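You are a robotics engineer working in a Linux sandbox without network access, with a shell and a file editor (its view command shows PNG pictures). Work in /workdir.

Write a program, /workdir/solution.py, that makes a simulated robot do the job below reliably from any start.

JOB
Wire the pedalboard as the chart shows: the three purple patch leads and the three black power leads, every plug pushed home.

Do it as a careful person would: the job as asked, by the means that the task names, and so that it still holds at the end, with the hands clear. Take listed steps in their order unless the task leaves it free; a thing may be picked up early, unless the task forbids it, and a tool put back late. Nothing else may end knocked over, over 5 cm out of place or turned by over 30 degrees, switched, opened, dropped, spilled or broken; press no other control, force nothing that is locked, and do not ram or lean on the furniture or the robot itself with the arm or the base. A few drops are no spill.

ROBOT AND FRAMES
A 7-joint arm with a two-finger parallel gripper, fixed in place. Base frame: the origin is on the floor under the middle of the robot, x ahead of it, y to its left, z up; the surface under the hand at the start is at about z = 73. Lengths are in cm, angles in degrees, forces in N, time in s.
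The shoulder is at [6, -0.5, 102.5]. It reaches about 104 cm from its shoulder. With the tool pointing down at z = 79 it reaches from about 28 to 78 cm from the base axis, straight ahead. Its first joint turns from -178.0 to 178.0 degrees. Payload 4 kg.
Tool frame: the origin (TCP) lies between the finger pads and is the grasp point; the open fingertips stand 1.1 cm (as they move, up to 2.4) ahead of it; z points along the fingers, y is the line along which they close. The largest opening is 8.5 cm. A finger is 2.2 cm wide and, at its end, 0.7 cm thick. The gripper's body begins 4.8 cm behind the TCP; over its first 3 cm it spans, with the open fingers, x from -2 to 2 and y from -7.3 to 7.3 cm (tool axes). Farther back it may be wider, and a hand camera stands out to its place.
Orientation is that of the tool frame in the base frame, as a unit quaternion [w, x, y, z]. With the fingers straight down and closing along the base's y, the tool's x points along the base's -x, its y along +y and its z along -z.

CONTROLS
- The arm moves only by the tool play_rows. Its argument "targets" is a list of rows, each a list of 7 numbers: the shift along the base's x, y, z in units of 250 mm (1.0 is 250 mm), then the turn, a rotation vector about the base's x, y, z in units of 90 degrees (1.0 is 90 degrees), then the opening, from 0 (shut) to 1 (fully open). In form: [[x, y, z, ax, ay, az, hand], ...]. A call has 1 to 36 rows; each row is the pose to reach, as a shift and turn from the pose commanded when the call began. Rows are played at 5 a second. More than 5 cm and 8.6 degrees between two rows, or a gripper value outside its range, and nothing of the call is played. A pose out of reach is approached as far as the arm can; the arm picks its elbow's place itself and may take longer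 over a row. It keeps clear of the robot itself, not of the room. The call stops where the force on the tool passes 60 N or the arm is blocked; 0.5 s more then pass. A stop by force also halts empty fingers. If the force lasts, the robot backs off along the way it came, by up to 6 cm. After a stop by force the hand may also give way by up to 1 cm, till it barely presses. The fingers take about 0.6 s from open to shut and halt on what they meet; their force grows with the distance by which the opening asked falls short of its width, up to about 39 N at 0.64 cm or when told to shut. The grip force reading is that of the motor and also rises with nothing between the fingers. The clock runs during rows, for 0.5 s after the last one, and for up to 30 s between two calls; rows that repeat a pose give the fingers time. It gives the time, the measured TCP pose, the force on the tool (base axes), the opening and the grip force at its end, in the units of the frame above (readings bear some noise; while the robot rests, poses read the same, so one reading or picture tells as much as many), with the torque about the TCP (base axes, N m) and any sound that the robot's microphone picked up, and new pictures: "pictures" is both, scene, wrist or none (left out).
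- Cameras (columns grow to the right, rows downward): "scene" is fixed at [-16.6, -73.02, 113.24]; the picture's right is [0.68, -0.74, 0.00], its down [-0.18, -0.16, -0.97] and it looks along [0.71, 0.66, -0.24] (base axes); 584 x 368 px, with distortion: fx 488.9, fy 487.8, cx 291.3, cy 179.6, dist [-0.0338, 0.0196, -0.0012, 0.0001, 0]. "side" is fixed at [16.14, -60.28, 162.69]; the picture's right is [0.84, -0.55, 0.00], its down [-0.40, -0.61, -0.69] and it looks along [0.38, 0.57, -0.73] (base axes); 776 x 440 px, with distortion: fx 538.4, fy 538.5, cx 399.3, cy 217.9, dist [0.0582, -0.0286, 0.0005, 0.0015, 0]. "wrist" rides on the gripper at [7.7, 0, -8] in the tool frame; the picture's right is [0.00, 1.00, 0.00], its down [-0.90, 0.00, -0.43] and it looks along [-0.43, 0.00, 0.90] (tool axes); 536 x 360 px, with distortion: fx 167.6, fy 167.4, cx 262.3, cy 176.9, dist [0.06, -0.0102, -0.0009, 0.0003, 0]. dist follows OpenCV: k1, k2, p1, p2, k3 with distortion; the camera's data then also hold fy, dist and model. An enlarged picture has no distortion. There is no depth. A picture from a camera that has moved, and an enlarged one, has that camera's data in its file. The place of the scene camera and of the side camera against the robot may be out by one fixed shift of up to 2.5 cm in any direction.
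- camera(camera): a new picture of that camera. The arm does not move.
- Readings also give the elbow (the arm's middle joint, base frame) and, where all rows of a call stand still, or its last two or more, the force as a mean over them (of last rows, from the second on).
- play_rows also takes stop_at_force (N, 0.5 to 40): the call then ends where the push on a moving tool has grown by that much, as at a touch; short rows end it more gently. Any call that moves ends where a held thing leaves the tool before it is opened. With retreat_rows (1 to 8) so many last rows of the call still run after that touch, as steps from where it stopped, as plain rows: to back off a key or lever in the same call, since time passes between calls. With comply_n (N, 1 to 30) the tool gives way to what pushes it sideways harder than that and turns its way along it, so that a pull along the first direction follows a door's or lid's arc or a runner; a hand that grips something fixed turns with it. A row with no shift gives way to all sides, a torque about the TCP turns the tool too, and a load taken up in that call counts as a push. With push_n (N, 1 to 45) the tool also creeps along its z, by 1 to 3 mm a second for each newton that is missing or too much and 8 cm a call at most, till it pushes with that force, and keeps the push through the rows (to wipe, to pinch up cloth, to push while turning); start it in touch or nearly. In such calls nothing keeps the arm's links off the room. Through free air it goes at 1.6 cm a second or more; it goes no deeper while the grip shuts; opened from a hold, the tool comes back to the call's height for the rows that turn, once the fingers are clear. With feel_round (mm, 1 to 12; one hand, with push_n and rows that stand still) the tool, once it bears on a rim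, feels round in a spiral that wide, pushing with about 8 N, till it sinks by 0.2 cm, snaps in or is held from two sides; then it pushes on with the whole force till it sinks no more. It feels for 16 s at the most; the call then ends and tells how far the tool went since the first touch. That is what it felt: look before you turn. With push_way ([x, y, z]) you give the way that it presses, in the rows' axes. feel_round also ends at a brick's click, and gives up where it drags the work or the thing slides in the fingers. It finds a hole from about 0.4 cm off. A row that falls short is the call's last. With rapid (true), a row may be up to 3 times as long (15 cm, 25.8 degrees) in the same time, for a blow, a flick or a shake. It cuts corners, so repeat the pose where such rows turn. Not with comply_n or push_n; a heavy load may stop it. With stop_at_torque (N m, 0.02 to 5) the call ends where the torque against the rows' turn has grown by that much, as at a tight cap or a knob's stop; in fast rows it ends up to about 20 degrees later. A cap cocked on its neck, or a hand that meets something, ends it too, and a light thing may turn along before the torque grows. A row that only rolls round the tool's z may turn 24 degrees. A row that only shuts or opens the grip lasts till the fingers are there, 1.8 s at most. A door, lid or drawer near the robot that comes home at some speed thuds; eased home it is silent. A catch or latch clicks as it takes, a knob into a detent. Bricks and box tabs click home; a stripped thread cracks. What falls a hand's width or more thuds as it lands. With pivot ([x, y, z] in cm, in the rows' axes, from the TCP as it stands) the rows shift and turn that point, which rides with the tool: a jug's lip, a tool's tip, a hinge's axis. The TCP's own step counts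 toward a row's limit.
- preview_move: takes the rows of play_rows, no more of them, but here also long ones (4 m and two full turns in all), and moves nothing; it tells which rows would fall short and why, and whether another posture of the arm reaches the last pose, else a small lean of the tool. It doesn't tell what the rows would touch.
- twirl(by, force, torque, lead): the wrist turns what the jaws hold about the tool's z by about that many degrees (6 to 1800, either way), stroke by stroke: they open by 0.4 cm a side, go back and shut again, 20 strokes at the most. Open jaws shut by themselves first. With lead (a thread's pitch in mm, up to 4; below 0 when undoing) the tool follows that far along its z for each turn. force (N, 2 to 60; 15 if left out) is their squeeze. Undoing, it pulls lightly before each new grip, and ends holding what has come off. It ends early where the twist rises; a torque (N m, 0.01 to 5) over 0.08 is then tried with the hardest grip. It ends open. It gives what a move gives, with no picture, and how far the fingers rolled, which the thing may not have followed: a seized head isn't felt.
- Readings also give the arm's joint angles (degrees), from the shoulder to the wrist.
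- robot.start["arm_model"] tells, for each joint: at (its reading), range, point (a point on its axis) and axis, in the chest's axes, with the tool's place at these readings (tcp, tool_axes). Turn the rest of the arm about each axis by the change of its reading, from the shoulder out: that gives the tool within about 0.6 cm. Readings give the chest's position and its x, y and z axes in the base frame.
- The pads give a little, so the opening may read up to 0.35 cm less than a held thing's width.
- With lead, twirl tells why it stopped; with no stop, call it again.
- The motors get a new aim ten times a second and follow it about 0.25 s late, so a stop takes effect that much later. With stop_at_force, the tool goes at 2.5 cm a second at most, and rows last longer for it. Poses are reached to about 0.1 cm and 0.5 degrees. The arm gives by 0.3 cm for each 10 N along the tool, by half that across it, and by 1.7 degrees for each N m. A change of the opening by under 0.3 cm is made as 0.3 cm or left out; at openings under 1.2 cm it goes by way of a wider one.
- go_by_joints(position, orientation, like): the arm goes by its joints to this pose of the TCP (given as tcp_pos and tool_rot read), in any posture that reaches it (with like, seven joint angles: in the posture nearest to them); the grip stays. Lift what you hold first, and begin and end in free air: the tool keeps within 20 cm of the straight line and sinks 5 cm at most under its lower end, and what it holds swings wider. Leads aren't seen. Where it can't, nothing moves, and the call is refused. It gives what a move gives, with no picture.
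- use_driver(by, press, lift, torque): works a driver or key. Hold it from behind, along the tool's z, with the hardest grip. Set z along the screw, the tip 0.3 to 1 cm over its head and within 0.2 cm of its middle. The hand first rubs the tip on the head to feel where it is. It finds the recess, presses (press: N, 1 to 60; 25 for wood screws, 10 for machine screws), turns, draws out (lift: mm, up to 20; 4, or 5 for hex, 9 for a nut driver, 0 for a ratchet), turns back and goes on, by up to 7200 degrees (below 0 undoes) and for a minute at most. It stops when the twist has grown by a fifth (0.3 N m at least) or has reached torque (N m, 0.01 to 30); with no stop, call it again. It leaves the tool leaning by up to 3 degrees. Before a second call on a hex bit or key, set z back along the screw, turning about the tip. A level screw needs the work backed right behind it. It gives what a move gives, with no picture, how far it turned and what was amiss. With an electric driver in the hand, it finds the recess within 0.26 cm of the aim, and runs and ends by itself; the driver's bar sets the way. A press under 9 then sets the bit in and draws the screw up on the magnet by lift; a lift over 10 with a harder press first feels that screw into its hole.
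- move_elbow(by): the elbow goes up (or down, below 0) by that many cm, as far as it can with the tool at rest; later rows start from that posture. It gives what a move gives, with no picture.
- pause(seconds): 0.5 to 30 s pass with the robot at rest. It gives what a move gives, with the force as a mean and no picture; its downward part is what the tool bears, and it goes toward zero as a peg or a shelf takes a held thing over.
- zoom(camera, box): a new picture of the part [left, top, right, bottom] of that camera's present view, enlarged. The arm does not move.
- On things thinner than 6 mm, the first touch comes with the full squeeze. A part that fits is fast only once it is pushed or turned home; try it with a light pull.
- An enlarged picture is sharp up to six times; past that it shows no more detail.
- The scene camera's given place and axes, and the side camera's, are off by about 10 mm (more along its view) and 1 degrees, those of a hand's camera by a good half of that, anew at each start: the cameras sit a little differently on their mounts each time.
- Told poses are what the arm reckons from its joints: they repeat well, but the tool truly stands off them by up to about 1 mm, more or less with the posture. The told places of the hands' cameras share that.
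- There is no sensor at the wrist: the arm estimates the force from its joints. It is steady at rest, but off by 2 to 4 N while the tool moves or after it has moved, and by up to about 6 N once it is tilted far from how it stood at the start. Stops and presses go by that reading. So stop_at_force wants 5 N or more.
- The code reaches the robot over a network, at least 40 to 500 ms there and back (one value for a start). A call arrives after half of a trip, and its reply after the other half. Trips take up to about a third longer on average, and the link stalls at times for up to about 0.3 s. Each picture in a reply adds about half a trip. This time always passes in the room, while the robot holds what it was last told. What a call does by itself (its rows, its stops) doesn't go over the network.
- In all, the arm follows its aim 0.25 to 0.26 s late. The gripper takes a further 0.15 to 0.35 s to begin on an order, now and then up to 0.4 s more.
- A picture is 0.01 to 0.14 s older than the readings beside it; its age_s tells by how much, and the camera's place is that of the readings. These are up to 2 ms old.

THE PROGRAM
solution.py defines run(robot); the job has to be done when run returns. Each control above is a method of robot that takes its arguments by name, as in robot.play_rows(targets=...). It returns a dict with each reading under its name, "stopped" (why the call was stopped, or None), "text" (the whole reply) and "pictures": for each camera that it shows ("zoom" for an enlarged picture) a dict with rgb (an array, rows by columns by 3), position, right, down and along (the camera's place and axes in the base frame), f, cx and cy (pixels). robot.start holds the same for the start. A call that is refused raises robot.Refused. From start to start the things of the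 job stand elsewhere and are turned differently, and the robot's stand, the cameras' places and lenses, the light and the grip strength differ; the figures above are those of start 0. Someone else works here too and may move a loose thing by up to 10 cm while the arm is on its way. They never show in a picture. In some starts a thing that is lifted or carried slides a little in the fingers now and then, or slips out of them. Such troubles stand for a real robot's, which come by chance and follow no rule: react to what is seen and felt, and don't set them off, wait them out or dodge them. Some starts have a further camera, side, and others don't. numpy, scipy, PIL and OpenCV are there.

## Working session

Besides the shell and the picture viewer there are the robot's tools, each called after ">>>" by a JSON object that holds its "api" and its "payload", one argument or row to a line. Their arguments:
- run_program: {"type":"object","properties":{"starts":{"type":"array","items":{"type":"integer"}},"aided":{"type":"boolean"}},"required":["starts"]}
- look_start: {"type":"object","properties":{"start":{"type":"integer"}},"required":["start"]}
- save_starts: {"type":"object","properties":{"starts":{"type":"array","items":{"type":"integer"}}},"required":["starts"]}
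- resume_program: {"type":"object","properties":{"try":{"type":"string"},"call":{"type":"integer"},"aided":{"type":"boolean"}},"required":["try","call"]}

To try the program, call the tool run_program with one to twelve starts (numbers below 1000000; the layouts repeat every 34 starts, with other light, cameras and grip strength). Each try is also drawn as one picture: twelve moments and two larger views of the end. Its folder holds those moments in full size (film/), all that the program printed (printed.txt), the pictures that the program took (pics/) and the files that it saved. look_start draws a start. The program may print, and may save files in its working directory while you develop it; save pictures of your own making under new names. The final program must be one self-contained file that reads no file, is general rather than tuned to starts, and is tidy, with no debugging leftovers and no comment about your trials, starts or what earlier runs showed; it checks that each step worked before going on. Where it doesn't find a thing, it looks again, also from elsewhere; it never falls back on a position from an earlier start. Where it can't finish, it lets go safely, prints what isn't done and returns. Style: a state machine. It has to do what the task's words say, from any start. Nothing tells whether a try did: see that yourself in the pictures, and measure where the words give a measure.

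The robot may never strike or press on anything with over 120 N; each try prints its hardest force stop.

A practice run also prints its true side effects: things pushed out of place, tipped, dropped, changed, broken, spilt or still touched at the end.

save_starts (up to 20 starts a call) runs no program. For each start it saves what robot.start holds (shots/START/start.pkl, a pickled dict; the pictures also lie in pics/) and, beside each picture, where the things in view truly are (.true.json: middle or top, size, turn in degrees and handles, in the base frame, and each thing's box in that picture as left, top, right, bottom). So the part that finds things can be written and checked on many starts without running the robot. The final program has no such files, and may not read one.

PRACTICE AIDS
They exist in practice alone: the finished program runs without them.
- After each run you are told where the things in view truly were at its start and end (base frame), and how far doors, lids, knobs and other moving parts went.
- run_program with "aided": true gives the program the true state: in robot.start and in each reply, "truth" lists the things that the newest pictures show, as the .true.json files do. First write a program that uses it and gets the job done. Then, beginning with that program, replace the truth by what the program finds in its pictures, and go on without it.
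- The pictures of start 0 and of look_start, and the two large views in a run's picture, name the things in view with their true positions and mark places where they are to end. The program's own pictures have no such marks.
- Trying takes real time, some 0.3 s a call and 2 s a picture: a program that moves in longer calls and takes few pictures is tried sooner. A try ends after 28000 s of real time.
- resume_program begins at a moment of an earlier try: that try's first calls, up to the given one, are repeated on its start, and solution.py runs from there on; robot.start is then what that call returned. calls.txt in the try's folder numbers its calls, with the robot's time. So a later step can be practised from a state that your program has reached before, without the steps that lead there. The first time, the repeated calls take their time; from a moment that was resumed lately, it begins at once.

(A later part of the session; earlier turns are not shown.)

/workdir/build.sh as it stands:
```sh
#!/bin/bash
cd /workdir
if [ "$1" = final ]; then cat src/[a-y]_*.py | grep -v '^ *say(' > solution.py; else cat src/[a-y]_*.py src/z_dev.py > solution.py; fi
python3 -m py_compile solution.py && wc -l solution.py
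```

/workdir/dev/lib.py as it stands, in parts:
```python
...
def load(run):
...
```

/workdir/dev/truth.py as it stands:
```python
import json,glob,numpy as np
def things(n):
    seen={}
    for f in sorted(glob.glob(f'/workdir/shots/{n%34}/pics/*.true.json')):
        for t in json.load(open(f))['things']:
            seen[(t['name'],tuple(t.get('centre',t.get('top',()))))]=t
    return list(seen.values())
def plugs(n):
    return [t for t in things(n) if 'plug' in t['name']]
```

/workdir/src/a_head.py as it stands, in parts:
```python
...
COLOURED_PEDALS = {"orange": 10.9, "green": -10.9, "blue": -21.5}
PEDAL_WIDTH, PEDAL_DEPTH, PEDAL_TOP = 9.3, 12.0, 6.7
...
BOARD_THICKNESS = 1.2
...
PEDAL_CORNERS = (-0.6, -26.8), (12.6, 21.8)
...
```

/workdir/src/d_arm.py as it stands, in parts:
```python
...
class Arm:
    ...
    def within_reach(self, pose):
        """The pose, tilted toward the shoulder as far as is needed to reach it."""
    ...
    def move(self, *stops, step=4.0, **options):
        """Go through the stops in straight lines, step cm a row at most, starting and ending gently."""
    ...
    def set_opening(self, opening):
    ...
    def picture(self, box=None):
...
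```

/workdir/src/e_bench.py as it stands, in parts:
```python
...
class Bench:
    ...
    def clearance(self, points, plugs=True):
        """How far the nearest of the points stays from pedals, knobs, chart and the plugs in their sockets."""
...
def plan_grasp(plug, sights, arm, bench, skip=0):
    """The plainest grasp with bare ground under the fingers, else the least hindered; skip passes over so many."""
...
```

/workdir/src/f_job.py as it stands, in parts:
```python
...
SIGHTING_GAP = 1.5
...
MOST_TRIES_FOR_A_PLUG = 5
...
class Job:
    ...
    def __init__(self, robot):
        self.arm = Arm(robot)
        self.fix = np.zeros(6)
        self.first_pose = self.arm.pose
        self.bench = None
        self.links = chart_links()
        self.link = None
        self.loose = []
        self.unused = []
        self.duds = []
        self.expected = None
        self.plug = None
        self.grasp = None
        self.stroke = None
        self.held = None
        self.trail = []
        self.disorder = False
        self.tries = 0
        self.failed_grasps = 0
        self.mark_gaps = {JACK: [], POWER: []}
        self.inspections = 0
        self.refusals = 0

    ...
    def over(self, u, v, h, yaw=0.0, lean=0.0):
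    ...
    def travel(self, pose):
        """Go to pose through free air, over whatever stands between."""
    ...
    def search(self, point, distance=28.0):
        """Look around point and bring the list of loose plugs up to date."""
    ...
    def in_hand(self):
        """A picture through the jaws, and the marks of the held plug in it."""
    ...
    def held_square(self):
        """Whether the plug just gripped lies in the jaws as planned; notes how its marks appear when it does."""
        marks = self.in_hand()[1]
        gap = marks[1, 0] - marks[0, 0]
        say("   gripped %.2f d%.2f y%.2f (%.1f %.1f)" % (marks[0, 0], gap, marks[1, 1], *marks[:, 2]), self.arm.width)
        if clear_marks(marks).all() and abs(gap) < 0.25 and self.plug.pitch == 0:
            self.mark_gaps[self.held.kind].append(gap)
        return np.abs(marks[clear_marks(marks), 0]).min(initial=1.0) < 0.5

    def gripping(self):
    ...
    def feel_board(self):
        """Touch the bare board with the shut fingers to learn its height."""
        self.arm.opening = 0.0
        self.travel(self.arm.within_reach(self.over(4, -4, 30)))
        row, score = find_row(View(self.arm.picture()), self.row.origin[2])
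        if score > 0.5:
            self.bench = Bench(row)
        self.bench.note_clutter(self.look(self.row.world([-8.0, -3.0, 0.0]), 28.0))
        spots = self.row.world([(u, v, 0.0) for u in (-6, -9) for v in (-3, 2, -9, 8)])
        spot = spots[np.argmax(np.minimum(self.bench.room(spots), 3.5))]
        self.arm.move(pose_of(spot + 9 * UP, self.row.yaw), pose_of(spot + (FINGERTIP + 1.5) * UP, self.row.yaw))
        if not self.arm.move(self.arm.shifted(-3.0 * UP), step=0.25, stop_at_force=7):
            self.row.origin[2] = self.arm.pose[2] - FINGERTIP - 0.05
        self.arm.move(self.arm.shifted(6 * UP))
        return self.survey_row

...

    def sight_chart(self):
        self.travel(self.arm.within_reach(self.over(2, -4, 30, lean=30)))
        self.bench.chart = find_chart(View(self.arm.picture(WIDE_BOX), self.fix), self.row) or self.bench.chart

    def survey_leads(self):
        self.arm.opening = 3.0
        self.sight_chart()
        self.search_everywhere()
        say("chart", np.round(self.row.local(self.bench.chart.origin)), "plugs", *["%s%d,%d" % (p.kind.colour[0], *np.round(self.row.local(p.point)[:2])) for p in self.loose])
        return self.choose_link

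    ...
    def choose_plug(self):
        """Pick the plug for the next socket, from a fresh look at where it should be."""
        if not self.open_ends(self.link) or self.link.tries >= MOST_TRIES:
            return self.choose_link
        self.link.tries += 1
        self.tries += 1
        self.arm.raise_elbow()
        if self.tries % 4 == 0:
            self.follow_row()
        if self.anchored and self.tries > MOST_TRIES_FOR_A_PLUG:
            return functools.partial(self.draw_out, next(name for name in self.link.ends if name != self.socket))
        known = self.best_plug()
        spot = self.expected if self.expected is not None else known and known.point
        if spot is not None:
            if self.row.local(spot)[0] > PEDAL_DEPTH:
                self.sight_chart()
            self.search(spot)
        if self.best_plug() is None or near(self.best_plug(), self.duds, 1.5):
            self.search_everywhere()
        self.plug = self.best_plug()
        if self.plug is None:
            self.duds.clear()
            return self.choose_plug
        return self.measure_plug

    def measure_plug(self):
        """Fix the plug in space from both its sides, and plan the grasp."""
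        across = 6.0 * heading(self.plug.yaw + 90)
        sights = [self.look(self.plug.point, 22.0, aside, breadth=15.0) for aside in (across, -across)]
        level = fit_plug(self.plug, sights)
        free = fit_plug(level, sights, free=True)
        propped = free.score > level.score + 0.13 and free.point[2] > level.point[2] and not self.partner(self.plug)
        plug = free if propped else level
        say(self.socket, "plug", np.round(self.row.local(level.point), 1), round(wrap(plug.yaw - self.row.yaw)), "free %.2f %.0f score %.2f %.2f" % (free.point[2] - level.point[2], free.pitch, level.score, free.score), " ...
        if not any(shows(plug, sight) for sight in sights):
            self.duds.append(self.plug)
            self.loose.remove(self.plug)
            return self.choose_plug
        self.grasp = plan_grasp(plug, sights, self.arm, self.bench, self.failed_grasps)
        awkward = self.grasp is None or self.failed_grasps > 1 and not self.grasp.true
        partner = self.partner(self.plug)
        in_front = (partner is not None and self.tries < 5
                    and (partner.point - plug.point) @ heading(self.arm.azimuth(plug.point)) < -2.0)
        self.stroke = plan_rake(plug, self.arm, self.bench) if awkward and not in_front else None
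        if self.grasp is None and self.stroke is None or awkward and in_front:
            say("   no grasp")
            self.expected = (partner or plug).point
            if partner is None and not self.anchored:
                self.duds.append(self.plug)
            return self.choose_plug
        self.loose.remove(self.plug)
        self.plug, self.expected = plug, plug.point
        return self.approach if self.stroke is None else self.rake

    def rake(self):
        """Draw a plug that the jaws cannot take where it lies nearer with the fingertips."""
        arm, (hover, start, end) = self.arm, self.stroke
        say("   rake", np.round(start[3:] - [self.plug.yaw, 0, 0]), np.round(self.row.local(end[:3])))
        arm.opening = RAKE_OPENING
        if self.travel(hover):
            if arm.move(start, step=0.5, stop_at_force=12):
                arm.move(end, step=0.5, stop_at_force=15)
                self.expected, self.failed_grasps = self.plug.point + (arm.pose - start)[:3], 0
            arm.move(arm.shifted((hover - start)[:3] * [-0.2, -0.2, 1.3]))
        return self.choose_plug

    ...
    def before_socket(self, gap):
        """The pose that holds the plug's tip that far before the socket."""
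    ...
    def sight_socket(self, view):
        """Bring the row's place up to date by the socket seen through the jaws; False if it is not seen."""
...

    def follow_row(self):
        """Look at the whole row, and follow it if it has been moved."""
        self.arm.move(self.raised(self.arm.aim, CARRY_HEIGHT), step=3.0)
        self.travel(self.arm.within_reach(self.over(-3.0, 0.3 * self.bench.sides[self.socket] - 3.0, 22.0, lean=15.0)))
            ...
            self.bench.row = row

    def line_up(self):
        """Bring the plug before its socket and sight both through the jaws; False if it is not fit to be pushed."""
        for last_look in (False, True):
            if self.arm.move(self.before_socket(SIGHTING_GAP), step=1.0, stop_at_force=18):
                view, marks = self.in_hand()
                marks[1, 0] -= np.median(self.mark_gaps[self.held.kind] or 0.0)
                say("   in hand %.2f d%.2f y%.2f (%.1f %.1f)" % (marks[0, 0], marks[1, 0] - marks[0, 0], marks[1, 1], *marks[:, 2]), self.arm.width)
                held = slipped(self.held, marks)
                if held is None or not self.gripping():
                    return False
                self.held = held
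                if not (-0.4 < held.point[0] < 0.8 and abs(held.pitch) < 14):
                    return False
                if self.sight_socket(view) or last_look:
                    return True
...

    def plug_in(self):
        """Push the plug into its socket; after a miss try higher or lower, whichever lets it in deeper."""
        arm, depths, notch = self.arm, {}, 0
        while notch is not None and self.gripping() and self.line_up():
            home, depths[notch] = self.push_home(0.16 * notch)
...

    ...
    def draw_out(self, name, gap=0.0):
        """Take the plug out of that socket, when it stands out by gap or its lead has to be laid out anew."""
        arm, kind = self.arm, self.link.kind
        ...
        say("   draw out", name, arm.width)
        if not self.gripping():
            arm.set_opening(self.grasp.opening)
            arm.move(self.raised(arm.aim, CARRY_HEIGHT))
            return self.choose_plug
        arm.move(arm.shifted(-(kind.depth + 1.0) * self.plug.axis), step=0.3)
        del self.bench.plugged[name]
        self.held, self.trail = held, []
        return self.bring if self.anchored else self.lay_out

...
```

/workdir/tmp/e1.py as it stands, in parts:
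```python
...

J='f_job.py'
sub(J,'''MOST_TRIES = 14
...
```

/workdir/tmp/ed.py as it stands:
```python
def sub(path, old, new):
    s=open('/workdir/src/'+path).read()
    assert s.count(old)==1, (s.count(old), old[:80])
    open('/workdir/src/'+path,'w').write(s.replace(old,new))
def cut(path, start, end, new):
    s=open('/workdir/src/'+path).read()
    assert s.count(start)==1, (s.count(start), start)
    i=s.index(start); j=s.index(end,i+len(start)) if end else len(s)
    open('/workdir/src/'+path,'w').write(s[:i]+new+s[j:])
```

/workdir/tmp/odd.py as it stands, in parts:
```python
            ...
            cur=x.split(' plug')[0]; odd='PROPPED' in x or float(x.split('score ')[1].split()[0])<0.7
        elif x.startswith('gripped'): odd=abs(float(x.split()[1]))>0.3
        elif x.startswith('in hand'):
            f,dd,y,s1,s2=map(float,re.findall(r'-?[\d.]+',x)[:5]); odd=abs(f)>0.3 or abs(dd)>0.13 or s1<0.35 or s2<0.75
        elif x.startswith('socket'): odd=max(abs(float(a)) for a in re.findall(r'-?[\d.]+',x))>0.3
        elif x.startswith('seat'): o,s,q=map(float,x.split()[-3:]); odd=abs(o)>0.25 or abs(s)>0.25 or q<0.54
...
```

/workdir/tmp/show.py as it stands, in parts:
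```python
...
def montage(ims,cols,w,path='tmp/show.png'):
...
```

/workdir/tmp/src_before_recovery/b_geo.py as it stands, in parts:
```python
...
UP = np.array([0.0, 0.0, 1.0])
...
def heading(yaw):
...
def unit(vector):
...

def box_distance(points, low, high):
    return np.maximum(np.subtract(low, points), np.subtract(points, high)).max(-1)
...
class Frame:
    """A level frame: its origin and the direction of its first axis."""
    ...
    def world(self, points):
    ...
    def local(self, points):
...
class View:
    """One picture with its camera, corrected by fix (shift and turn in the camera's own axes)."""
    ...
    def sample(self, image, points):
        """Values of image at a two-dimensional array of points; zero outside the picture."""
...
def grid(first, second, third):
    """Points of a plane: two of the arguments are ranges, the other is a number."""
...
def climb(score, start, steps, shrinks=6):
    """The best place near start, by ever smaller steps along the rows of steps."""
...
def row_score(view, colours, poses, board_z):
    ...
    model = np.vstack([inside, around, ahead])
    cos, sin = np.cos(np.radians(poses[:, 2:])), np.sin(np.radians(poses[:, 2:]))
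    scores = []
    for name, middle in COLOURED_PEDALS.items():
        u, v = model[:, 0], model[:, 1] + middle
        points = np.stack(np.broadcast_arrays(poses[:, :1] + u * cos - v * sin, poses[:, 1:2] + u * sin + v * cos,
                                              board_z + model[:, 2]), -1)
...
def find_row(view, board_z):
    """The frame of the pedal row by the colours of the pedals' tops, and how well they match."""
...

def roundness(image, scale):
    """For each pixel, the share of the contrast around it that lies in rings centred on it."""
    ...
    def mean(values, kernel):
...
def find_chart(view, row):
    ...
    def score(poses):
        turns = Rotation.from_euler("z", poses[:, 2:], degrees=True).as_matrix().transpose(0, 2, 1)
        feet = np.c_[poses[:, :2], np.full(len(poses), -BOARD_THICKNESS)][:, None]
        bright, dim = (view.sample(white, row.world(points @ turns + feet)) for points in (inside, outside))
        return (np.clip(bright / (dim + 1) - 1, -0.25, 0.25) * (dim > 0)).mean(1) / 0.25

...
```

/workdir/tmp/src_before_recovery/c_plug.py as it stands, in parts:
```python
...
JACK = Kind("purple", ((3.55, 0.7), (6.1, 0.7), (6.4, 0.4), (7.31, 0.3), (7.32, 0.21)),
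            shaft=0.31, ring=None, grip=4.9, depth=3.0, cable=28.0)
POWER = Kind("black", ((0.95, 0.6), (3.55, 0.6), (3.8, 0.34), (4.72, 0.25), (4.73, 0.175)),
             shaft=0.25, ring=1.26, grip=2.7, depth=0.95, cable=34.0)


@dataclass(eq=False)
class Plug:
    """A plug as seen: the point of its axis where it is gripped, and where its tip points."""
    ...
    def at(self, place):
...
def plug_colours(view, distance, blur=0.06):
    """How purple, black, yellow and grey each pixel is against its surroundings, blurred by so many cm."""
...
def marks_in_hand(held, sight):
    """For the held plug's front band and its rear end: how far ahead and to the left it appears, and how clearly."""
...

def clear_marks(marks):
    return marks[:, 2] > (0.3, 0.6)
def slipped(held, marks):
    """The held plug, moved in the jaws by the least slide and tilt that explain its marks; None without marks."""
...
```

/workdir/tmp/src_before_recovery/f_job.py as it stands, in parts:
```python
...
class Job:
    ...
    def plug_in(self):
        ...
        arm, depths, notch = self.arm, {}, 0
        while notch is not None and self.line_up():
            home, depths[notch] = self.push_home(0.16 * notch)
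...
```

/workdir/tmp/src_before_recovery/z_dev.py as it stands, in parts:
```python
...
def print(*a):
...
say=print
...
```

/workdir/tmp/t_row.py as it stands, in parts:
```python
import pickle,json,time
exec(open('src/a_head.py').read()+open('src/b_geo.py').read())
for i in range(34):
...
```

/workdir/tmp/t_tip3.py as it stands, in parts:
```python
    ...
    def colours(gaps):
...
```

```bash
cd /workdir && cat > tmp/e2.py <<'EOF'
import sys; sys.path.insert(0,'tmp')
from ed import *
J='f_job.py'; G='b_geo.py'; C='c_plug.py'
sub(G,'''def box_distance(points, low, high):''','''def placed(points, poses, height):
    """The points of a level frame at that height, for each of its poses (x, y, yaw)."""
    turns = Rotation.from_euler("z", poses[:, 2:], degrees=True).as_matrix().transpose(0, 2, 1)
    return points @ turns + np.c_[poses[:, :2], np.full(len(poses), height)][:, None]


def box_distance(points, low, high):''')
cut(G,'''    cos, sin = np.cos(np.radians(poses[:, 2:]))''','''        spill = ''','''    scores = []
    for name, middle in COLOURED_PEDALS.items():
        values = view.sample(colours[name], placed(model + [0, middle, 0], poses, board_z))
''')
cut(G,'''        turns = Rotation.from_euler("z", poses[:, 2:], degrees=True).as_matrix().transpose(0, 2, 1)
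        feet''','''        return (np.clip(bright''','''        bright, dim = (view.sample(white, row.world(placed(points, poses, -BOARD_THICKNESS))) for points in (inside, outside))
''')
sub(G,'''def roundness(image, scale):''','''def track_row(then, was, now, guess):
    """The row's frame in the view now, by matching the pedals' tops to the view then, in which it was known."""
    (front, right), (back, left) = PEDAL_CORNERS
    tops = grid(np.arange(front + 0.8, back - 0.6, 0.3), np.arange(right + 1, left - 1, 0.3), PEDAL_TOP).reshape(-1, 3)
    height = was.origin[2]

    def looks(view, poses):
        values = view.sample(cv2.GaussianBlur(view.rgb.astype(np.float32), (0, 0), 1.0), placed(tops, poses, height))
        return unit((values - values.mean(1, keepdims=True)).reshape(len(poses), -1) + 1e-6)

    known = looks(then, np.array([[*was.origin[:2], was.yaw]]))[0]
    fits = [climb(lambda poses: looks(now, poses) @ known, np.r_[row.origin[:2], row.yaw], np.diag([0.5, 0.5, 1.0]))
            for row in (guess, find_row(now, height)[0] or guess)]
    pose, score = max(fits, key=lambda fit: fit[1])
    return Frame(np.r_[pose[:2], height], pose[2]), score


def roundness(image, scale):''')
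sub(C,'''def clear_marks(marks):''','''def nose_tilted(held, view, ahead):
    """A jack plug just gripped so far ahead, tilted as its metal tip shows: a stiff cable can prop its rear up."""
    image = np.sqrt(cv2.GaussianBlur(view.rgb.astype(np.float32), (0, 0), 1.0))
    shifts = np.arange(-0.9, 0.5, 0.02)
    centres = held.at(0.12) + np.outer(ahead + shifts, held.axis)[:, None]
    rays = np.array([heading(angle) for angle in (-50, -25, 0, 25, 50)])

    def contrast(*bands):
        inner, outer = (np.mean([view.sample(image, centres + radius * rays) for radius in band], 0) for band in bands)
        return np.linalg.norm(inner - outer, axis=-1).mean(1)

    edge = contrast((0.2, 0.25), (0.35, 0.4)) - 0.5 * contrast((0.4, 0.45), (0.65, 0.8))
    if edge.max() < 1.8:
        return held
    pitch = np.average(shifts, 0, np.maximum(edge - 0.85 * edge.max(), 0)) / TIP_SHIFT_PER_DEGREE
    if not 1.3 < abs(pitch) < 9:
        return held
    rise = (JACK.depth - JACK.grip) * math.sin(math.radians(pitch))
    return dataclasses.replace(held, point=held.point + rise * UP, pitch=pitch)


def clear_marks(marks):''')
sub(C,'''             shaft=0.25, ring=1.26, grip=2.7, depth=0.95, cable=34.0)
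''','''             shaft=0.25, ring=1.26, grip=2.7, depth=0.95, cable=34.0)
TIP_SHIFT_PER_DEGREE = 0.09
''')
cut(J,'''        marks = self.in_hand()[1]
''','''        return np.abs(marks[clear_marks(marks), 0]).min''','''        view, marks = self.in_hand()
        gap = marks[1, 0] - marks[0, 0]
        if self.held.kind is JACK and clear_marks(marks)[0]:
            self.held = nose_tilted(self.held, view.in_hand(self.arm.pose), marks[0, 0])
        say("   gripped %.2f d%.2f y%.2f (%.1f %.1f)" % (marks[0, 0], gap, marks[1, 1], *marks[:, 2]), self.arm.width, "TILT %.1f" % self.held.pitch if self.held.pitch else "")
        if clear_marks(marks).all() and abs(gap) < 0.25 and self.plug.pitch == self.held.pitch == 0:
            self.mark_gaps[self.held.kind].append(gap)
''')
sub(J,'''notes how its marks appear when it does."""''','''notes its tilt and how its marks appear."""''')
cut(J,'''    def follow_row(self):''','''    def plug_in(self):''','''    def line_up(self):
        """Bring the plug before its socket and sight both through the jaws; False if it is not fit to be pushed."""
        if not self.gripping() or not self.arm.move(self.before_socket(SIGHTING_GAP), step=1.0, stop_at_force=18):
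            return False
        view, marks = self.in_hand()
        marks[1, 0] -= np.median(self.mark_gaps[self.held.kind] or 0.0)
        say("   in hand %.2f d%.2f y%.2f (%.1f %.1f)" % (marks[0, 0], marks[1, 0] - marks[0, 0], marks[1, 1], *marks[:, 2]), self.arm.width)
        held = slipped(self.held, marks)
        if held is None or not self.gripping():
            return False
        self.held = held
        return -0.4 < held.point[0] < 0.8 and abs(held.pitch) < 14 and (self.sight_socket(view) or self.tries > 2)

''')
sub(J,'''        while notch is not None and self.gripping() and self.line_up():''','''        while notch is not None and self.line_up():''')
sub(J,'''    def sight_chart(self):''','''    def overview(self):
        self.travel(self.arm.within_reach(self.over(4, -4, 30)))
        return View(self.arm.picture(), self.fix)

    def follow_row(self):
        """Look whether the board has been moved, and follow it."""
        for _ in range(2):
            row, score = track_row(*self.landmark, self.overview(), self.row)
            moved = max(np.linalg.norm(row.origin - self.row.origin), abs(row.yaw - self.row.yaw))
            say("   follow %.2f" % score, np.round(self.row.local(row.origin)[:2], 2), round(row.yaw - self.row.yaw, 2))
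            if score > 0.7:
                self.bench.row = row
            if moved < 1.0:
                break

    def sight_chart(self):''')
sub(J,'''        self.travel(self.arm.within_reach(self.over(4, -4, 30)))
        row, score = find_row(View(self.arm.picture()), self.row.origin[2])
''','''        row, score = find_row(self.overview(), self.row.origin[2])
''')
sub(J,'''        self.arm.opening = 3.0
        self.sight_chart()
''','''        self.arm.opening = 3.0
        self.landmark = self.overview(), copy.deepcopy(self.row)
        self.sight_chart()
''')
sub(J,'''        self.bench = None
''','''        self.bench = None
        self.landmark = None
''')
sub(J,'''        if self.tries % 4 == 0:
            self.follow_row()
        if self.anchored and self.tries > MOST_TRIES_FOR_A_PLUG:
            return functools.partial(self.draw_out, next(name for name in self.link.ends if name != self.socket))
''','''        if self.tries > 1:
            self.follow_row()
        if self.anchored and self.tries > MOST_TRIES_FOR_A_PLUG:
            return self.start_over
''')
sub(J,'''        self.grasp = plan_grasp(plug, sights, self.arm, self.bench, self.failed_grasps)
''','''        if self.anchored and self.disorder and self.bench.clearance(plug.point, plugs=False) < 6.0:
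            return self.start_over
        self.grasp = plan_grasp(plug, sights, self.arm, self.bench, self.failed_grasps)
''')
sub(J,'''    def rake(self):''','''    def start_over(self):
        """The lead's free plug cannot be had where it lies: take the other one out again to lay the lead out anew."""
        return self.draw_out(next(name for name in self.link.ends if name != self.socket))

    def rake(self):''')
sub(J,'''        """Take the plug out of that socket, when it stands out by gap or its lead has to be laid out anew."""''','''        """Take the plug that stands by gap out of that socket in hand again."""''')
sub(J,'''        if not self.gripping():
            arm.set_opening(self.grasp.opening)
''','''        if arm.empty or self.gripping():
            del self.bench.plugged[name]
        if not self.gripping():
            arm.set_opening(self.grasp.opening)
''')
sub(J,'''        del self.bench.plugged[name]
        self.held, self.trail''','''        self.held, self.trail''')
EOF
python3 tmp/e2.py && ./build.sh && cat > tmp/t_track.py <<'EOF'
import sys; sys.path.insert(0,'dev')
from lib import *
import re
for run in sys.argv[1:]:
    L,S,P,_=load(run); t=open('runs/%s/notes.txt'%run).read(); m=re.search(r'row \[(.*?)\] (\S+)',t); row=Frame(np.array(m.group(1).split(),float),float(m.group(2)))
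    F=[p for p in P if p['box'] is None]
    out=[]
    for p in F[2:9]+F[9:][-1:]:
        t0=time.time(); r,s=track_row(F[1]['view'],row,p['view'],row); out.append('c%d %.2f %s %.2f'%(p['i'],s,row.local(r.origin)[:2],r.yaw-row.yaw))
    print(run,' | '.join(out),'%.2fs'%(time.time()-t0))
D=pickle.load(open('tmp/tips.pkl','rb')); from t_tip2 import view
held=Plug(JACK,np.array([0,0,-1.7]),0.0); o=[]
for r in D:
    v=view(r['g']); m=marks_in_hand(held,(v,plug_colours(v,12.0,0.03))); h=nose_tilted(held,v,m[0,0])
    if h.pitch: o.append('%s/%s c%d %.1f %s'%(r['run'][1:3],r['run'][9:],r['c'],h.pitch,'M'*('M' in r['ev'])))
print(len(D),o)
EOF
python3 tmp/t_track.py 020_start26 020_start27 020_start28 020_start33
```

```text
1605 solution.py
020_start26 c363 0.86 [-0.09  0.08] -0.36 | c726 0.83 [ 3.51 -0.68] 4.36 | c820 0.83 [ 3.53 -0.69] 4.46 | c910 0.83 [ 3.55 -0.65] 4.38 0.66s
020_start27 c252 0.80 [-0.16  0.  ] 0.05 | c268 0.76 [-0.11  0.02] 0.04 | c284 0.76 [-0.1   0.03] 0.09 | c320 0.78 [-0.08  0.05] 0.04 | c355 0.77 [-0.09  0.04] 0.12 | c371 0.77 [-0.09  0.03] 0.08 | c387 0.77 [-0.14  0.04] 0.11 | c843 0.78 [-0.11  0.04] 0.11 0.38s
020_start28 c346 0.83 [ 0.02 -0.01] 0.13 | c611 0.84 [-0.03 -0.  ] -0.04 | c814 0.88 [-4.89 -1.92] -5.28 0.40s
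020_start33 c330 0.82 [-0.05 -0.  ] -0.07 | c351 0.81 [-0.02 -0.  ] -0.09 0.33s
229 ['15/14 c422 -3.7 M', '15/14 c466 -4.8 M', '15/4 c348 1.4 ', '16/25 c387 -1.7 M', '16/29 c217 -2.6 ', '20/23 c434 -2.8 ', '20/26 c593 -5.1 M', '20/26 c733 -1.3 M', '20/28 c222 -4.3 M', '20/28 c283 -6.4 M', '20/28 c421 -6.4 M', '20/28 c481 -6.6 M', '20/28 c548 -6.3 M', '20/28 c618 -6.3 M', '20/28 c686 -6.5 M', '20/28 c754 -7.3 M']
```

```bash
cd /workdir && sed -i "s/odd=abs(float(x.split()\[1\]))>0.3$/odd=abs(float(x.split()[1]))>0.3 or 'TILT' in x/" tmp/odd.py && sed -i "s/^        elif x.startswith('socket')/        elif x.startswith('follow'): q,a,b,y=map(float,re.findall(r'-?[\\\\d.]+',x)); odd=q<0.85 or max(abs(a),abs(b),abs(y))>0.35\n&/" tmp/odd.py && grep -n "follow\|TILT" tmp/odd.py && ./build.sh && cat tmp/hook.py tmp/plan.py >> solution.py
```

```text
11:        elif x.startswith('gripped'): odd=abs(float(x.split()[1]))>0.3 or 'TILT' in x
14:        elif x.startswith('follow'): q,a,b,y=map(float,re.findall(r'-?[\d.]+',x)); odd=q<0.85 or max(abs(a),abs(b),abs(y))>0.35
1605 solution.py
```

>>> {"api": "run_program", "payload": {
  "starts": [26,27,28,33]
}}

```text
start 26: the program ran to its end; ended at 1103 s after 547 calls; force stops 0; side effects: none; picture: runs/021_start26/film.png
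truly, at the start (base frame, cm): purple patch lead middle [66.3, 29.0, 73.3]; purple jack plug middle [68.6, 18.2, 73.6], turned -179.0 degrees; purple jack plug middle [64.4, 18.2, 73.6], turned -179.0 degrees; purple patch lead middle [43.0, 13.5, 74.5]; purple jack plug middle [53.8, 15.6, 74.8], turned -90.0 degrees; purple jack plug middle [53.8, 11.4, 74.8], turned -90.0 degrees; purple patch lead middle [33.0, -0.9, 74.5]; purple jack plug middle [35.1, -11.7, 74.8], turned 180.0 degrees; purple jack plug middle [30.9, -11.7, 74.8], turned -180.0 degrees; black power lead middle [33.0, -39.1, 74.5]; black power plug middle [30.9, -27.9, 74.8], turned 0.0 degrees; black power plug middle [35.1, -27.9, 74.8], turned 0.0 degrees; black power lead middle [63.4, -49.1, 73.3]; black power plug middle [64.1, -37.6, 73.6], turned -17.0 degrees; black power plug middle [68.1, -38.9, 73.6], turned -17.0 degrees; black power lead middle [43.8, -52.5, 74.5]
truly, at the end (base frame, cm): purple patch lead middle [36.0, -0.7, 76.5]; purple jack plug middle [46.3, 2.0, 78.5], turned -90.0 degrees; purple jack plug middle [46.4, -2.9, 78.5], turned -90.0 degrees; purple patch lead middle [35.9, -32.9, 76.6]; purple jack plug middle [46.3, -30.9, 78.5], turned -90.0 degrees; purple jack plug middle [46.4, -35.3, 78.5], turned -90.0 degrees; purple patch lead middle [36.7, -16.9, 76.4]; purple jack plug middle [46.3, -9.1, 78.5], turned -90.0 degrees; purple jack plug middle [46.3, -24.7, 78.5], turned -90.0 degrees; black power lead middle [36.1, -20.3, 76.3]; black power plug middle [45.6, -27.7, 78.5], turned -92.0 degrees; black power plug middle [45.7, -13.8, 78.5], turned -90.0 degrees; black power lead middle [36.9, -16.5, 77.7]; black power plug middle [45.7, -6.0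, 78.5], turned 92.0 degrees; black power plug middle [45.7, -20.0, 78.5], turned -88.0 degrees; black power lead middle [36.2, -27.6, 76.3]
[548 1102s] All six leads are plugged in.

start 27: the program ran to its end; ended at 1541 s after 718 calls; force stops 0; side effects: none; picture: runs/021_start27/film.png
truly, at the start (base frame, cm): purple patch lead middle [27.8, 80.0, 73.3]; purple jack plug middle [36.4, 73.1, 73.6], turned -139.0 degrees; purple jack plug middle [33.2, 70.4, 73.6], turned -139.0 degrees; purple patch lead middle [9.5, 58.3, 74.5]; purple jack plug middle [15.6, 67.5, 74.8], turned -45.0 degrees; purple jack plug middle [18.6, 64.6, 74.8], turned -45.0 degrees; purple patch lead middle [12.8, 41.0, 74.5]; purple jack plug middle [21.9, 35.0, 74.8], turned -135.0 degrees; purple jack plug middle [19.0, 32.0, 74.8], turned -135.0 degrees; black power lead middle [39.9, 14.3, 74.5]; black power plug middle [30.5, 20.6, 74.8], turned 45.0 degrees; black power plug middle [33.4, 23.6, 74.8], turned 45.0 degrees; black power lead middle [81.5, 26.5, 73.3]; black power plug middle [71.3, 31.6, 73.6], turned 53.0 degrees; black power plug middle [73.8, 34.9, 73.6], turned 53.0 degrees; black power lead middle [57.1, 12.5, 74.5]
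truly, at the end (base frame, cm): purple patch lead middle [14.7, 43.5, 76.4]; purple jack plug middle [20.1, 52.7, 78.5], turned -45.0 degrees; purple jack plug middle [23.6, 49.3, 78.5], turned -45.0 degrees; purple patch lead middle [37.6, 20.6, 76.7]; purple jack plug middle [43.5, 29.6, 78.5], turned -45.0 degrees; purple jack plug middle [46.6, 26.5, 78.5], turned -45.0 degrees; purple patch lead middle [26.7, 32.5, 76.4]; purple jack plug middle [28.0, 44.9, 78.5], turned -45.0 degrees; purple jack plug middle [39.0, 33.9, 78.5], turned -45.0 degrees; black power lead middle [28.2, 28.9, 76.3]; black power plug middle [30.8, 41.1, 78.5], turned -44.0 degrees; black power plug middle [40.8, 31.3, 78.5], turned -46.0 degrees; black power lead middle [23.8, 33.7, 77.2]; black power plug middle [25.3, 46.6, 78.5], turned 136.0 degrees; black power plug middle [35.2, 36.8, 78.5], turned 134.0 degrees; black power lead middle [34.4, 24.5, 76.6]
[719 1540s] All six leads are plugged in.

start 28: the program ran to its end; ended at 1030 s after 520 calls; force stops 0; side effects: none; picture: runs/021_start28/film.png
truly, at the start (base frame, cm): purple patch lead middle [73.3, 38.8, 73.3]; purple jack plug middle [73.3, 27.8, 73.6], turned 169.0 degrees; purple jack plug middle [69.2, 28.6, 73.6], turned 169.0 degrees; purple patch lead middle [43.6, 26.0, 74.5]; purple jack plug middle [54.4, 28.0, 74.8], turned -91.0 degrees; purple jack plug middle [54.4, 23.8, 74.8], turned -90.0 degrees; purple patch lead middle [33.4, 11.6, 74.5]; purple jack plug middle [35.5, 0.8, 74.8], turned 179.0 degrees; purple jack plug middle [31.3, 0.8, 74.8], turned 180.0 degrees; black power lead middle [33.1, -26.5, 74.5]; black power plug middle [31.1, -15.3, 74.8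], turned -1.0 degrees; black power plug middle [35.3, -15.4, 74.8], turned 0.0 degrees; black power lead middle [66.9, -40.8, 73.3]; black power plug middle [63.7, -29.8, 73.6], turned 6.0 degrees; black power plug middle [67.9, -29.4, 73.6], turned 6.0 degrees; black power lead middle [43.8, -40.0, 74.5]
truly, at the end (base frame, cm): purple patch lead middle [36.3, 11.7, 76.5]; purple jack plug middle [46.7, 14.7, 78.5], turned -92.0 degrees; purple jack plug middle [46.5, 9.8, 78.5], turned -93.0 degrees; purple patch lead middle [34.7, -19.7, 76.7]; purple jack plug middle [45.2, -18.2, 78.5], turned -93.0 degrees; purple jack plug middle [45.2, -22.6, 78.5], turned -93.0 degrees; purple patch lead middle [36.3, -3.8, 76.4]; purple jack plug middle [46.3, 3.6, 78.5], turned -92.0 degrees; purple jack plug middle [45.5, -12.0, 78.5], turned -93.0 degrees; black power lead middle [34.6, -7.5, 76.2]; black power plug middle [45.4, -1.1, 78.5], turned -92.0 degrees; black power plug middle [44.8, -15.1, 78.5], turned -93.0 degrees; black power lead middle [34.9, 0.3, 76.5]; black power plug middle [45.7, 6.7, 78.5], turned -92.0 degrees; black power plug middle [45.1, -7.3, 78.5], turned -93.0 degrees; black power lead middle [35.3, -14.5, 76.5]
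[521 1030s] All six leads are plugged in.

start 33: the program ran to its end; ended at 1098 s after 605 calls; force stops 0; side effects: none; picture: runs/021_start33/film.png
truly, at the start (base frame, cm): purple patch lead middle [65.5, 55.1, 73.3]; purple jack plug middle [69.7, 44.9, 73.6], turned -169.0 degrees; purple jack plug middle [65.6, 44.1, 73.6], turned -169.0 degrees; purple patch lead middle [42.8, 49.9, 74.5]; purple jack plug middle [53.6, 52.0, 74.8], turned -90.0 degrees; purple jack plug middle [53.6, 47.8, 74.8], turned -90.0 degrees; purple patch lead middle [32.8, 35.4, 74.5]; purple jack plug middle [34.9, 24.6, 74.8], turned 180.0 degrees; purple jack plug middle [30.7, 24.6, 74.8], turned -180.0 degrees; black power lead middle [32.9, -2.7, 74.5]; black power plug middle [30.7, 8.5, 74.8], turned 0.0 degrees; black power plug middle [34.9, 8.5, 74.8], turned 0.0 degrees; black power lead middle [72.8, -22.6, 73.3]; black power plug middle [64.2, -15.1, 73.6], turned 38.0 degrees; black power plug middle [67.6, -12.5, 73.6], turned 38.0 degrees; black power lead middle [43.7, -16.1, 74.5]
truly, at the end (base frame, cm): purple patch lead middle [35.9, 35.5, 76.4]; purple jack plug middle [46.2, 38.4, 78.5], turned -90.0 degrees; purple jack plug middle [46.2, 33.5, 78.5], turned -90.0 degrees; purple patch lead middle [35.7, 3.4, 76.8]; purple jack plug middle [46.1, 5.5, 78.5], turned -90.0 degrees; purple jack plug middle [46.2, 1.1, 78.5], turned -90.0 degrees; purple patch lead middle [36.5, 19.5, 76.4]; purple jack plug middle [46.2, 27.3, 78.5], turned -90.0 degrees; purple jack plug middle [46.1, 11.7, 78.5], turned -90.0 degrees; black power lead middle [35.0, 15.8, 76.2]; black power plug middle [45.5, 22.6, 78.5], turned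 -90.0 degrees; black power plug middle [45.5, 8.6, 78.5], turned -91.0 degrees; black power lead middle [34.9, 23.5, 76.6]; black power plug middle [45.5, 30.4, 78.5], turned -90.0 degrees; black power plug middle [45.5, 16.4, 78.5], turned -90.0 degrees; black power lead middle [36.0, 8.8, 76.5]
[606 1098s] All six leads are plugged in.
```

```bash
cd /workdir && python3 tmp/odd.py 021 | cut -c1-1900
```

```text
== 021_start26 c111 FAULT ('drop', 'lay_out', 'POWER 9V', 2, 0.1) | c113 heard thud | c114 lost 0.0 | c154 MISS POWER 9V | c313 FAULT ('drop', 'bring', 'REVERB IN', 1, 0.9) | c316 lost 0.0 | c326 REVERB IN plug [ -4.4 -19.8 0.7] -7 free 0.78 -14 score 0.53 1.03 PROPPED | c329 draw out PHASER OUT 1.27 | c330 heard pop | c396 grasp False [ 0. 0. -7.] short -0.03 width 1.15 | c399 put down [ 6. -32. 1.] 58 back 6 | c466 in hand 0.00 d0.26 y-0.02 (0.9 1.0) 1.08
== 021_start27 c84 FAULT ('drop', 'bring', 'BOOST OUT', 1, 0.95) | c86 heard thud | c87 lost 0.0 | c99 draw out PHASER IN 1.27 | c100 heard pop | c181 in hand 0.02 d0.15 y0.06 (0.8 1.1) 1.12 | c208 in hand -0.04 d0.15 y0.02 (0.9 1.1) 1.12 | c221 POWER 12V plug [ 7.8 -33.5 0.6] -1 free 0.08 -2 score 0.69 0.70 | c230 FAULT ('drop', 'lay_out', 'POWER 12V', 2, 0.9) | c232 heard thud | c233 lost 0.0 | c243 POWER 12V plug [ 3.6 -34. 0.6] -90 free 0.46 -4 score 0.57 0.66 | c250 gripped 0.42 d0.47 y-0.19 (0.2 0.5) 1.16 | c260 POWER 12V plug [ 3.7 -34.1 0.6] -98 free 0.43 -4 score 0.57 0.66 | c267 gripped 0.41 d-0.55 y-0.15 (0.2 0.6) 1.16 | c286 in hand 0.39 d0.95 y0.14 (0.9 0.6) 1.12 | c290 MISS POWER 12V | c294 in hand -0.01 d0.51 y0.23 (0.8 0.5) 1.12 | c299 MISS POWER 12V | c303 in hand -0.01 d0.51 y0.25 (0.8 0.5) 1.12 | c307 press 0.82 18 7 | c308 MISS POWER 12V | c312 in hand 0.04 d0.96 y0.16 (0.8 0.5) 1.12 |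 c317 press 0.91 18 6 | c318 MISS POWER 12V | c321 put down [-11. 10. 1.] 0 back 11 | c336 POWER 12V plug [-11.5 10.4 0.6] -14 free -0.29 -6 score 0.59 0.61 | c362 in hand -0.03 d0.44 y0.02 (0.9 1.0) 1.08 | c369 MISS POWER 12V | c380 press 1.11 18 -0 | c381 MISS POWER 12V | c385 in hand -0.09 d0.15 y-0.02 (0.9 0.8) 1.08 | c391 MISS POWER 12V | c394 put down [-11. 10. 1.] 0 back 11 | c434 in hand -0.06 d0.14 y0.03 (0.9 1.1) 1.2 | c545 grasp False [-48. 32. 0.] short 0.04 width 1.12 | c548 put down [ 9. -35. 1.] 50 back 11 | c615 in hand -0.01 d0.20 y0.04 (0.9 1.1) 1.12 | c635 grasp False [ 0. -10. 7.] short -0.01 width 1.33 | c638 put down [ 9. 29. 1.] -64 back 11
== 021_start28 c215 FAULT ('drop', 'lay_out', 'PHASER OUT', 2, 0.7) | c217 heard thud | c218 lost 0.0 | c256 MISS PHASER OUT | c263 stop 1.13 15 | c264 MISS PHASER OUT | c271 stop 1.14 15 | c272 MISS PHASER OUT | c276 in hand -0.12 d0.15 y-0.00 (0.9 1.2) 1.27 | c279 stop 1.48 15 | c280 MISS PHASER OUT | c283 put down [ -4. -29. 1.] 0 back 11 | c292 follow 0.99 [-0.37 0.19] -2.05 | c300 PHASER OUT plug [ -2.8 -29.1 0.7] -4 free 0.27 -6 score 0.94 1.13 PROPPED | c305 grasp False [0. 4. 0.] short -0.43 width 1.27 | c308 put down [ -9. -24. 1.] -4 back 11 | c323 PHASER OUT plug [ -9. -23.9 0.7] -4 free 0.32 -6 score 0.86 1.10 PROPPED
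== 021_start33 c84 FAULT ('refuse', 'bring', 'BOOST OUT', 1, 0) | c86 put down [-9. 2. 1.] 51 back 11 | c114 stop 1.98 15 | c121 FAULT ('refuse', 'measure_plug', 'POWER 9V', 1, 0) | c248 in hand 0.18 d-0.17 y-0.01 (0.9 1.1) 1.3 | c326 FAULT ('drop', 'line_up', 'BOOST 18V', 1, 0.5) | c330 lost 0.0 | c339 BOOST 18V plug [-2.6 8.9 0.6] 14 free -0.02 12 score 0.35 0.40 | c366 BOOST 18V plug [-2.6 8.9 0.6] 15 free -0.04 10 score 0.35 0.40 | c390 draw out POWER 18V 1.12 | c391 heard pop | c454 grasp False [0. 0. 7.] short -0.03 width 1.33 | c457 put down [ 7. 29. 1.] -63 back 0 | c523 FAULT ('short', '', 'INPUT OUT', 0, 0.0) | c529 seat INPUT OUT 3.13 0.59 0.90 | c536 draw out INPUT OUT 0.0 | c547 draw out BOOST IN 1.3 | c548 heard pop
```

```bash
cd /workdir && sed -n '/FAULT/,+9p' runs/021_start28/notes.txt | cut -c1-120; cat > tmp/t_tip4.py <<'EOF'
import sys; sys.path.insert(0,'dev')
from lib import *
ims=[]
for a in sys.argv[1:]:
    run,c=a.split(':'); L,S,P,row=load(run); p=[p for p in P if p['i']<=int(c)][-1]; v=p['view'].in_hand(p['pose'])
    held=Plug(JACK,np.array([0,0,-1.7]),0.0); m=marks_in_hand(held,(v,plug_colours(v,12.0,0.03)))
    image = np.sqrt(cv2.GaussianBlur(v.rgb.astype(np.float32), (0, 0), 1.0)); shifts = np.arange(-0.9, 0.5, 0.1)
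    centres = held.at(0.12) + np.outer(m[0,0] + shifts, held.axis)[:, None]; rays = np.array([heading(angle) for angle in (-50, -25, 0, 25, 50)])
    def contrast(*bands):
        inner, outer = (np.mean([v.sample(image, centres + radius * rays) for radius in band], 0) for band in bands)
        return np.linalg.norm(inner - outer, axis=-1).mean(1)
    print(m[:,0],contrast((0.2, 0.25), (0.35, 0.4)),contrast((0.4, 0.45), (0.65, 0.8))); ims.append((a,v.rgb))
montage(ims,2,536)
EOF
python3 tmp/t_tip4.py 021_start28:234
```

```text
[215 376s] FAULT ('drop', 'lay_out', 'PHASER OUT', 2, 0.7)
[217 380s] heard thud
[218 382s]    lost 0.0
[221 386s]    follow 1.00 [0.04 0.02] 0.0
[227 395s] PHASER OUT plug [ -6.8 -42.1   0.7] -70 free 0.25 -4 score 0.96 1.06 
[232 404s]    grasp True [0. 0. 0.] short -0.04 width 1.27
[234 406s]    gripped 0.04 d0.01 y-0.02 (1.0 1.2) 1.27 
[253 462s]    in hand 0.04 d0.05 y0.04 (1.0 1.2) 1.27
[253 462s]    socket [ 0.02 -0.06]
[255 465s]    stop 0.35 9
[-0.05  0.01] [1.   0.99 1.02 0.93 1.1  1.7  1.08 0.17 0.11 0.07 0.06 0.08 0.06 0.06] [1.11 1.18 1.2  1.05 0.49 0.13 0.16 0.1  0.12 0.15 0.13 0.1  0.09 0.07]
```

View /workdir/tmp/show.png

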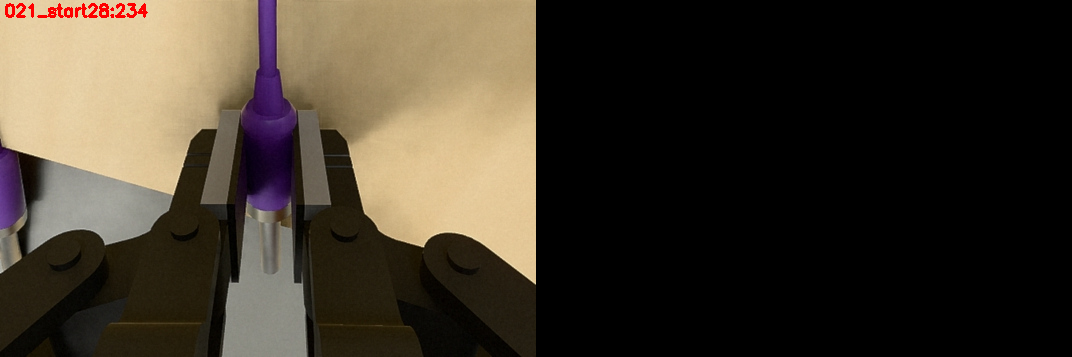

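```bash
cd /workdir && cat > tmp/t_tip5.py <<'EOF'
import sys; sys.path.insert(0,'dev')
from lib import *
from t_tip2 import view
D=pickle.load(open('tmp/tips2.pkl','rb')); held=Plug(JACK,np.array([0,0,-1.7]),0.0)
def tip(v,ahead,mode):
    image = np.sqrt(cv2.GaussianBlur(v.rgb.astype(np.float32), (0, 0), 1.0)); shifts = np.arange(-0.9, 0.5, 0.02)
    centres = held.at(0.12) + np.outer(ahead + shifts, held.axis)[:, None]; rays = np.array([heading(angle) for angle in (-50, -25, 0, 25, 50)])
    def contrast(*bands):
        inner, outer = (np.mean([v.sample(image, centres + radius * rays) for radius in band], 0) for band in bands)
        return np.linalg.norm(inner - outer, axis=-1).mean(1)
    e=contrast((0.2, 0.25), (0.35, 0.4))-mode*contrast((0.4, 0.45), (0.65, 0.8))
    return np.average(shifts,0,np.maximum(e-e.max()+0.15*abs(e.max()),0)),e.max()
ok=np.array(['M' not in r['ev'] and r['p']>=0 for r in D])
for mode in (0.5,1.0,1.5,2.0):
    A=np.array([tip(view(r['g']),r['m'][0],mode) for r in D]); bad=ok&(np.abs(A[:,0])>0.12)
    print(mode,'median',np.median(A[ok],0),'clarity 2,10%',np.percentile(A[ok,1],[2,10]),'wrong:',A[bad].round(2).tolist())
EOF
python3 tmp/t_tip5.py
```

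```text
0.5 median [0.01 3.21] clarity 2,10% [1.17 1.81] wrong: [[-0.87, 1.14], [-0.13, 1.05], [-0.27, 1.24]]
1.0 median [0.01 3.06] clarity 2,10% [0.97 1.61] wrong: [[-0.54, 0.82]]
1.5 median [0.01 2.93] clarity 2,10% [0.79 1.41] wrong: []
2.0 median [0.02 2.77] clarity 2,10% [0.59 1.29] wrong: [[0.12, 0.59]]
```

```bash
cd /workdir && python3 - <<'EOF'
import sys; sys.path.insert(0,'tmp')
from ed import *
sub('c_plug.py','- 0.5 * contrast((0.4, 0.45), (0.65, 0.8))\n    if edge.max() < 1.8:','- 1.5 * contrast((0.4, 0.45), (0.65, 0.8))\n    if edge.max() < 0.8:')
EOF
./build.sh
```

```text
1605 solution.py
```

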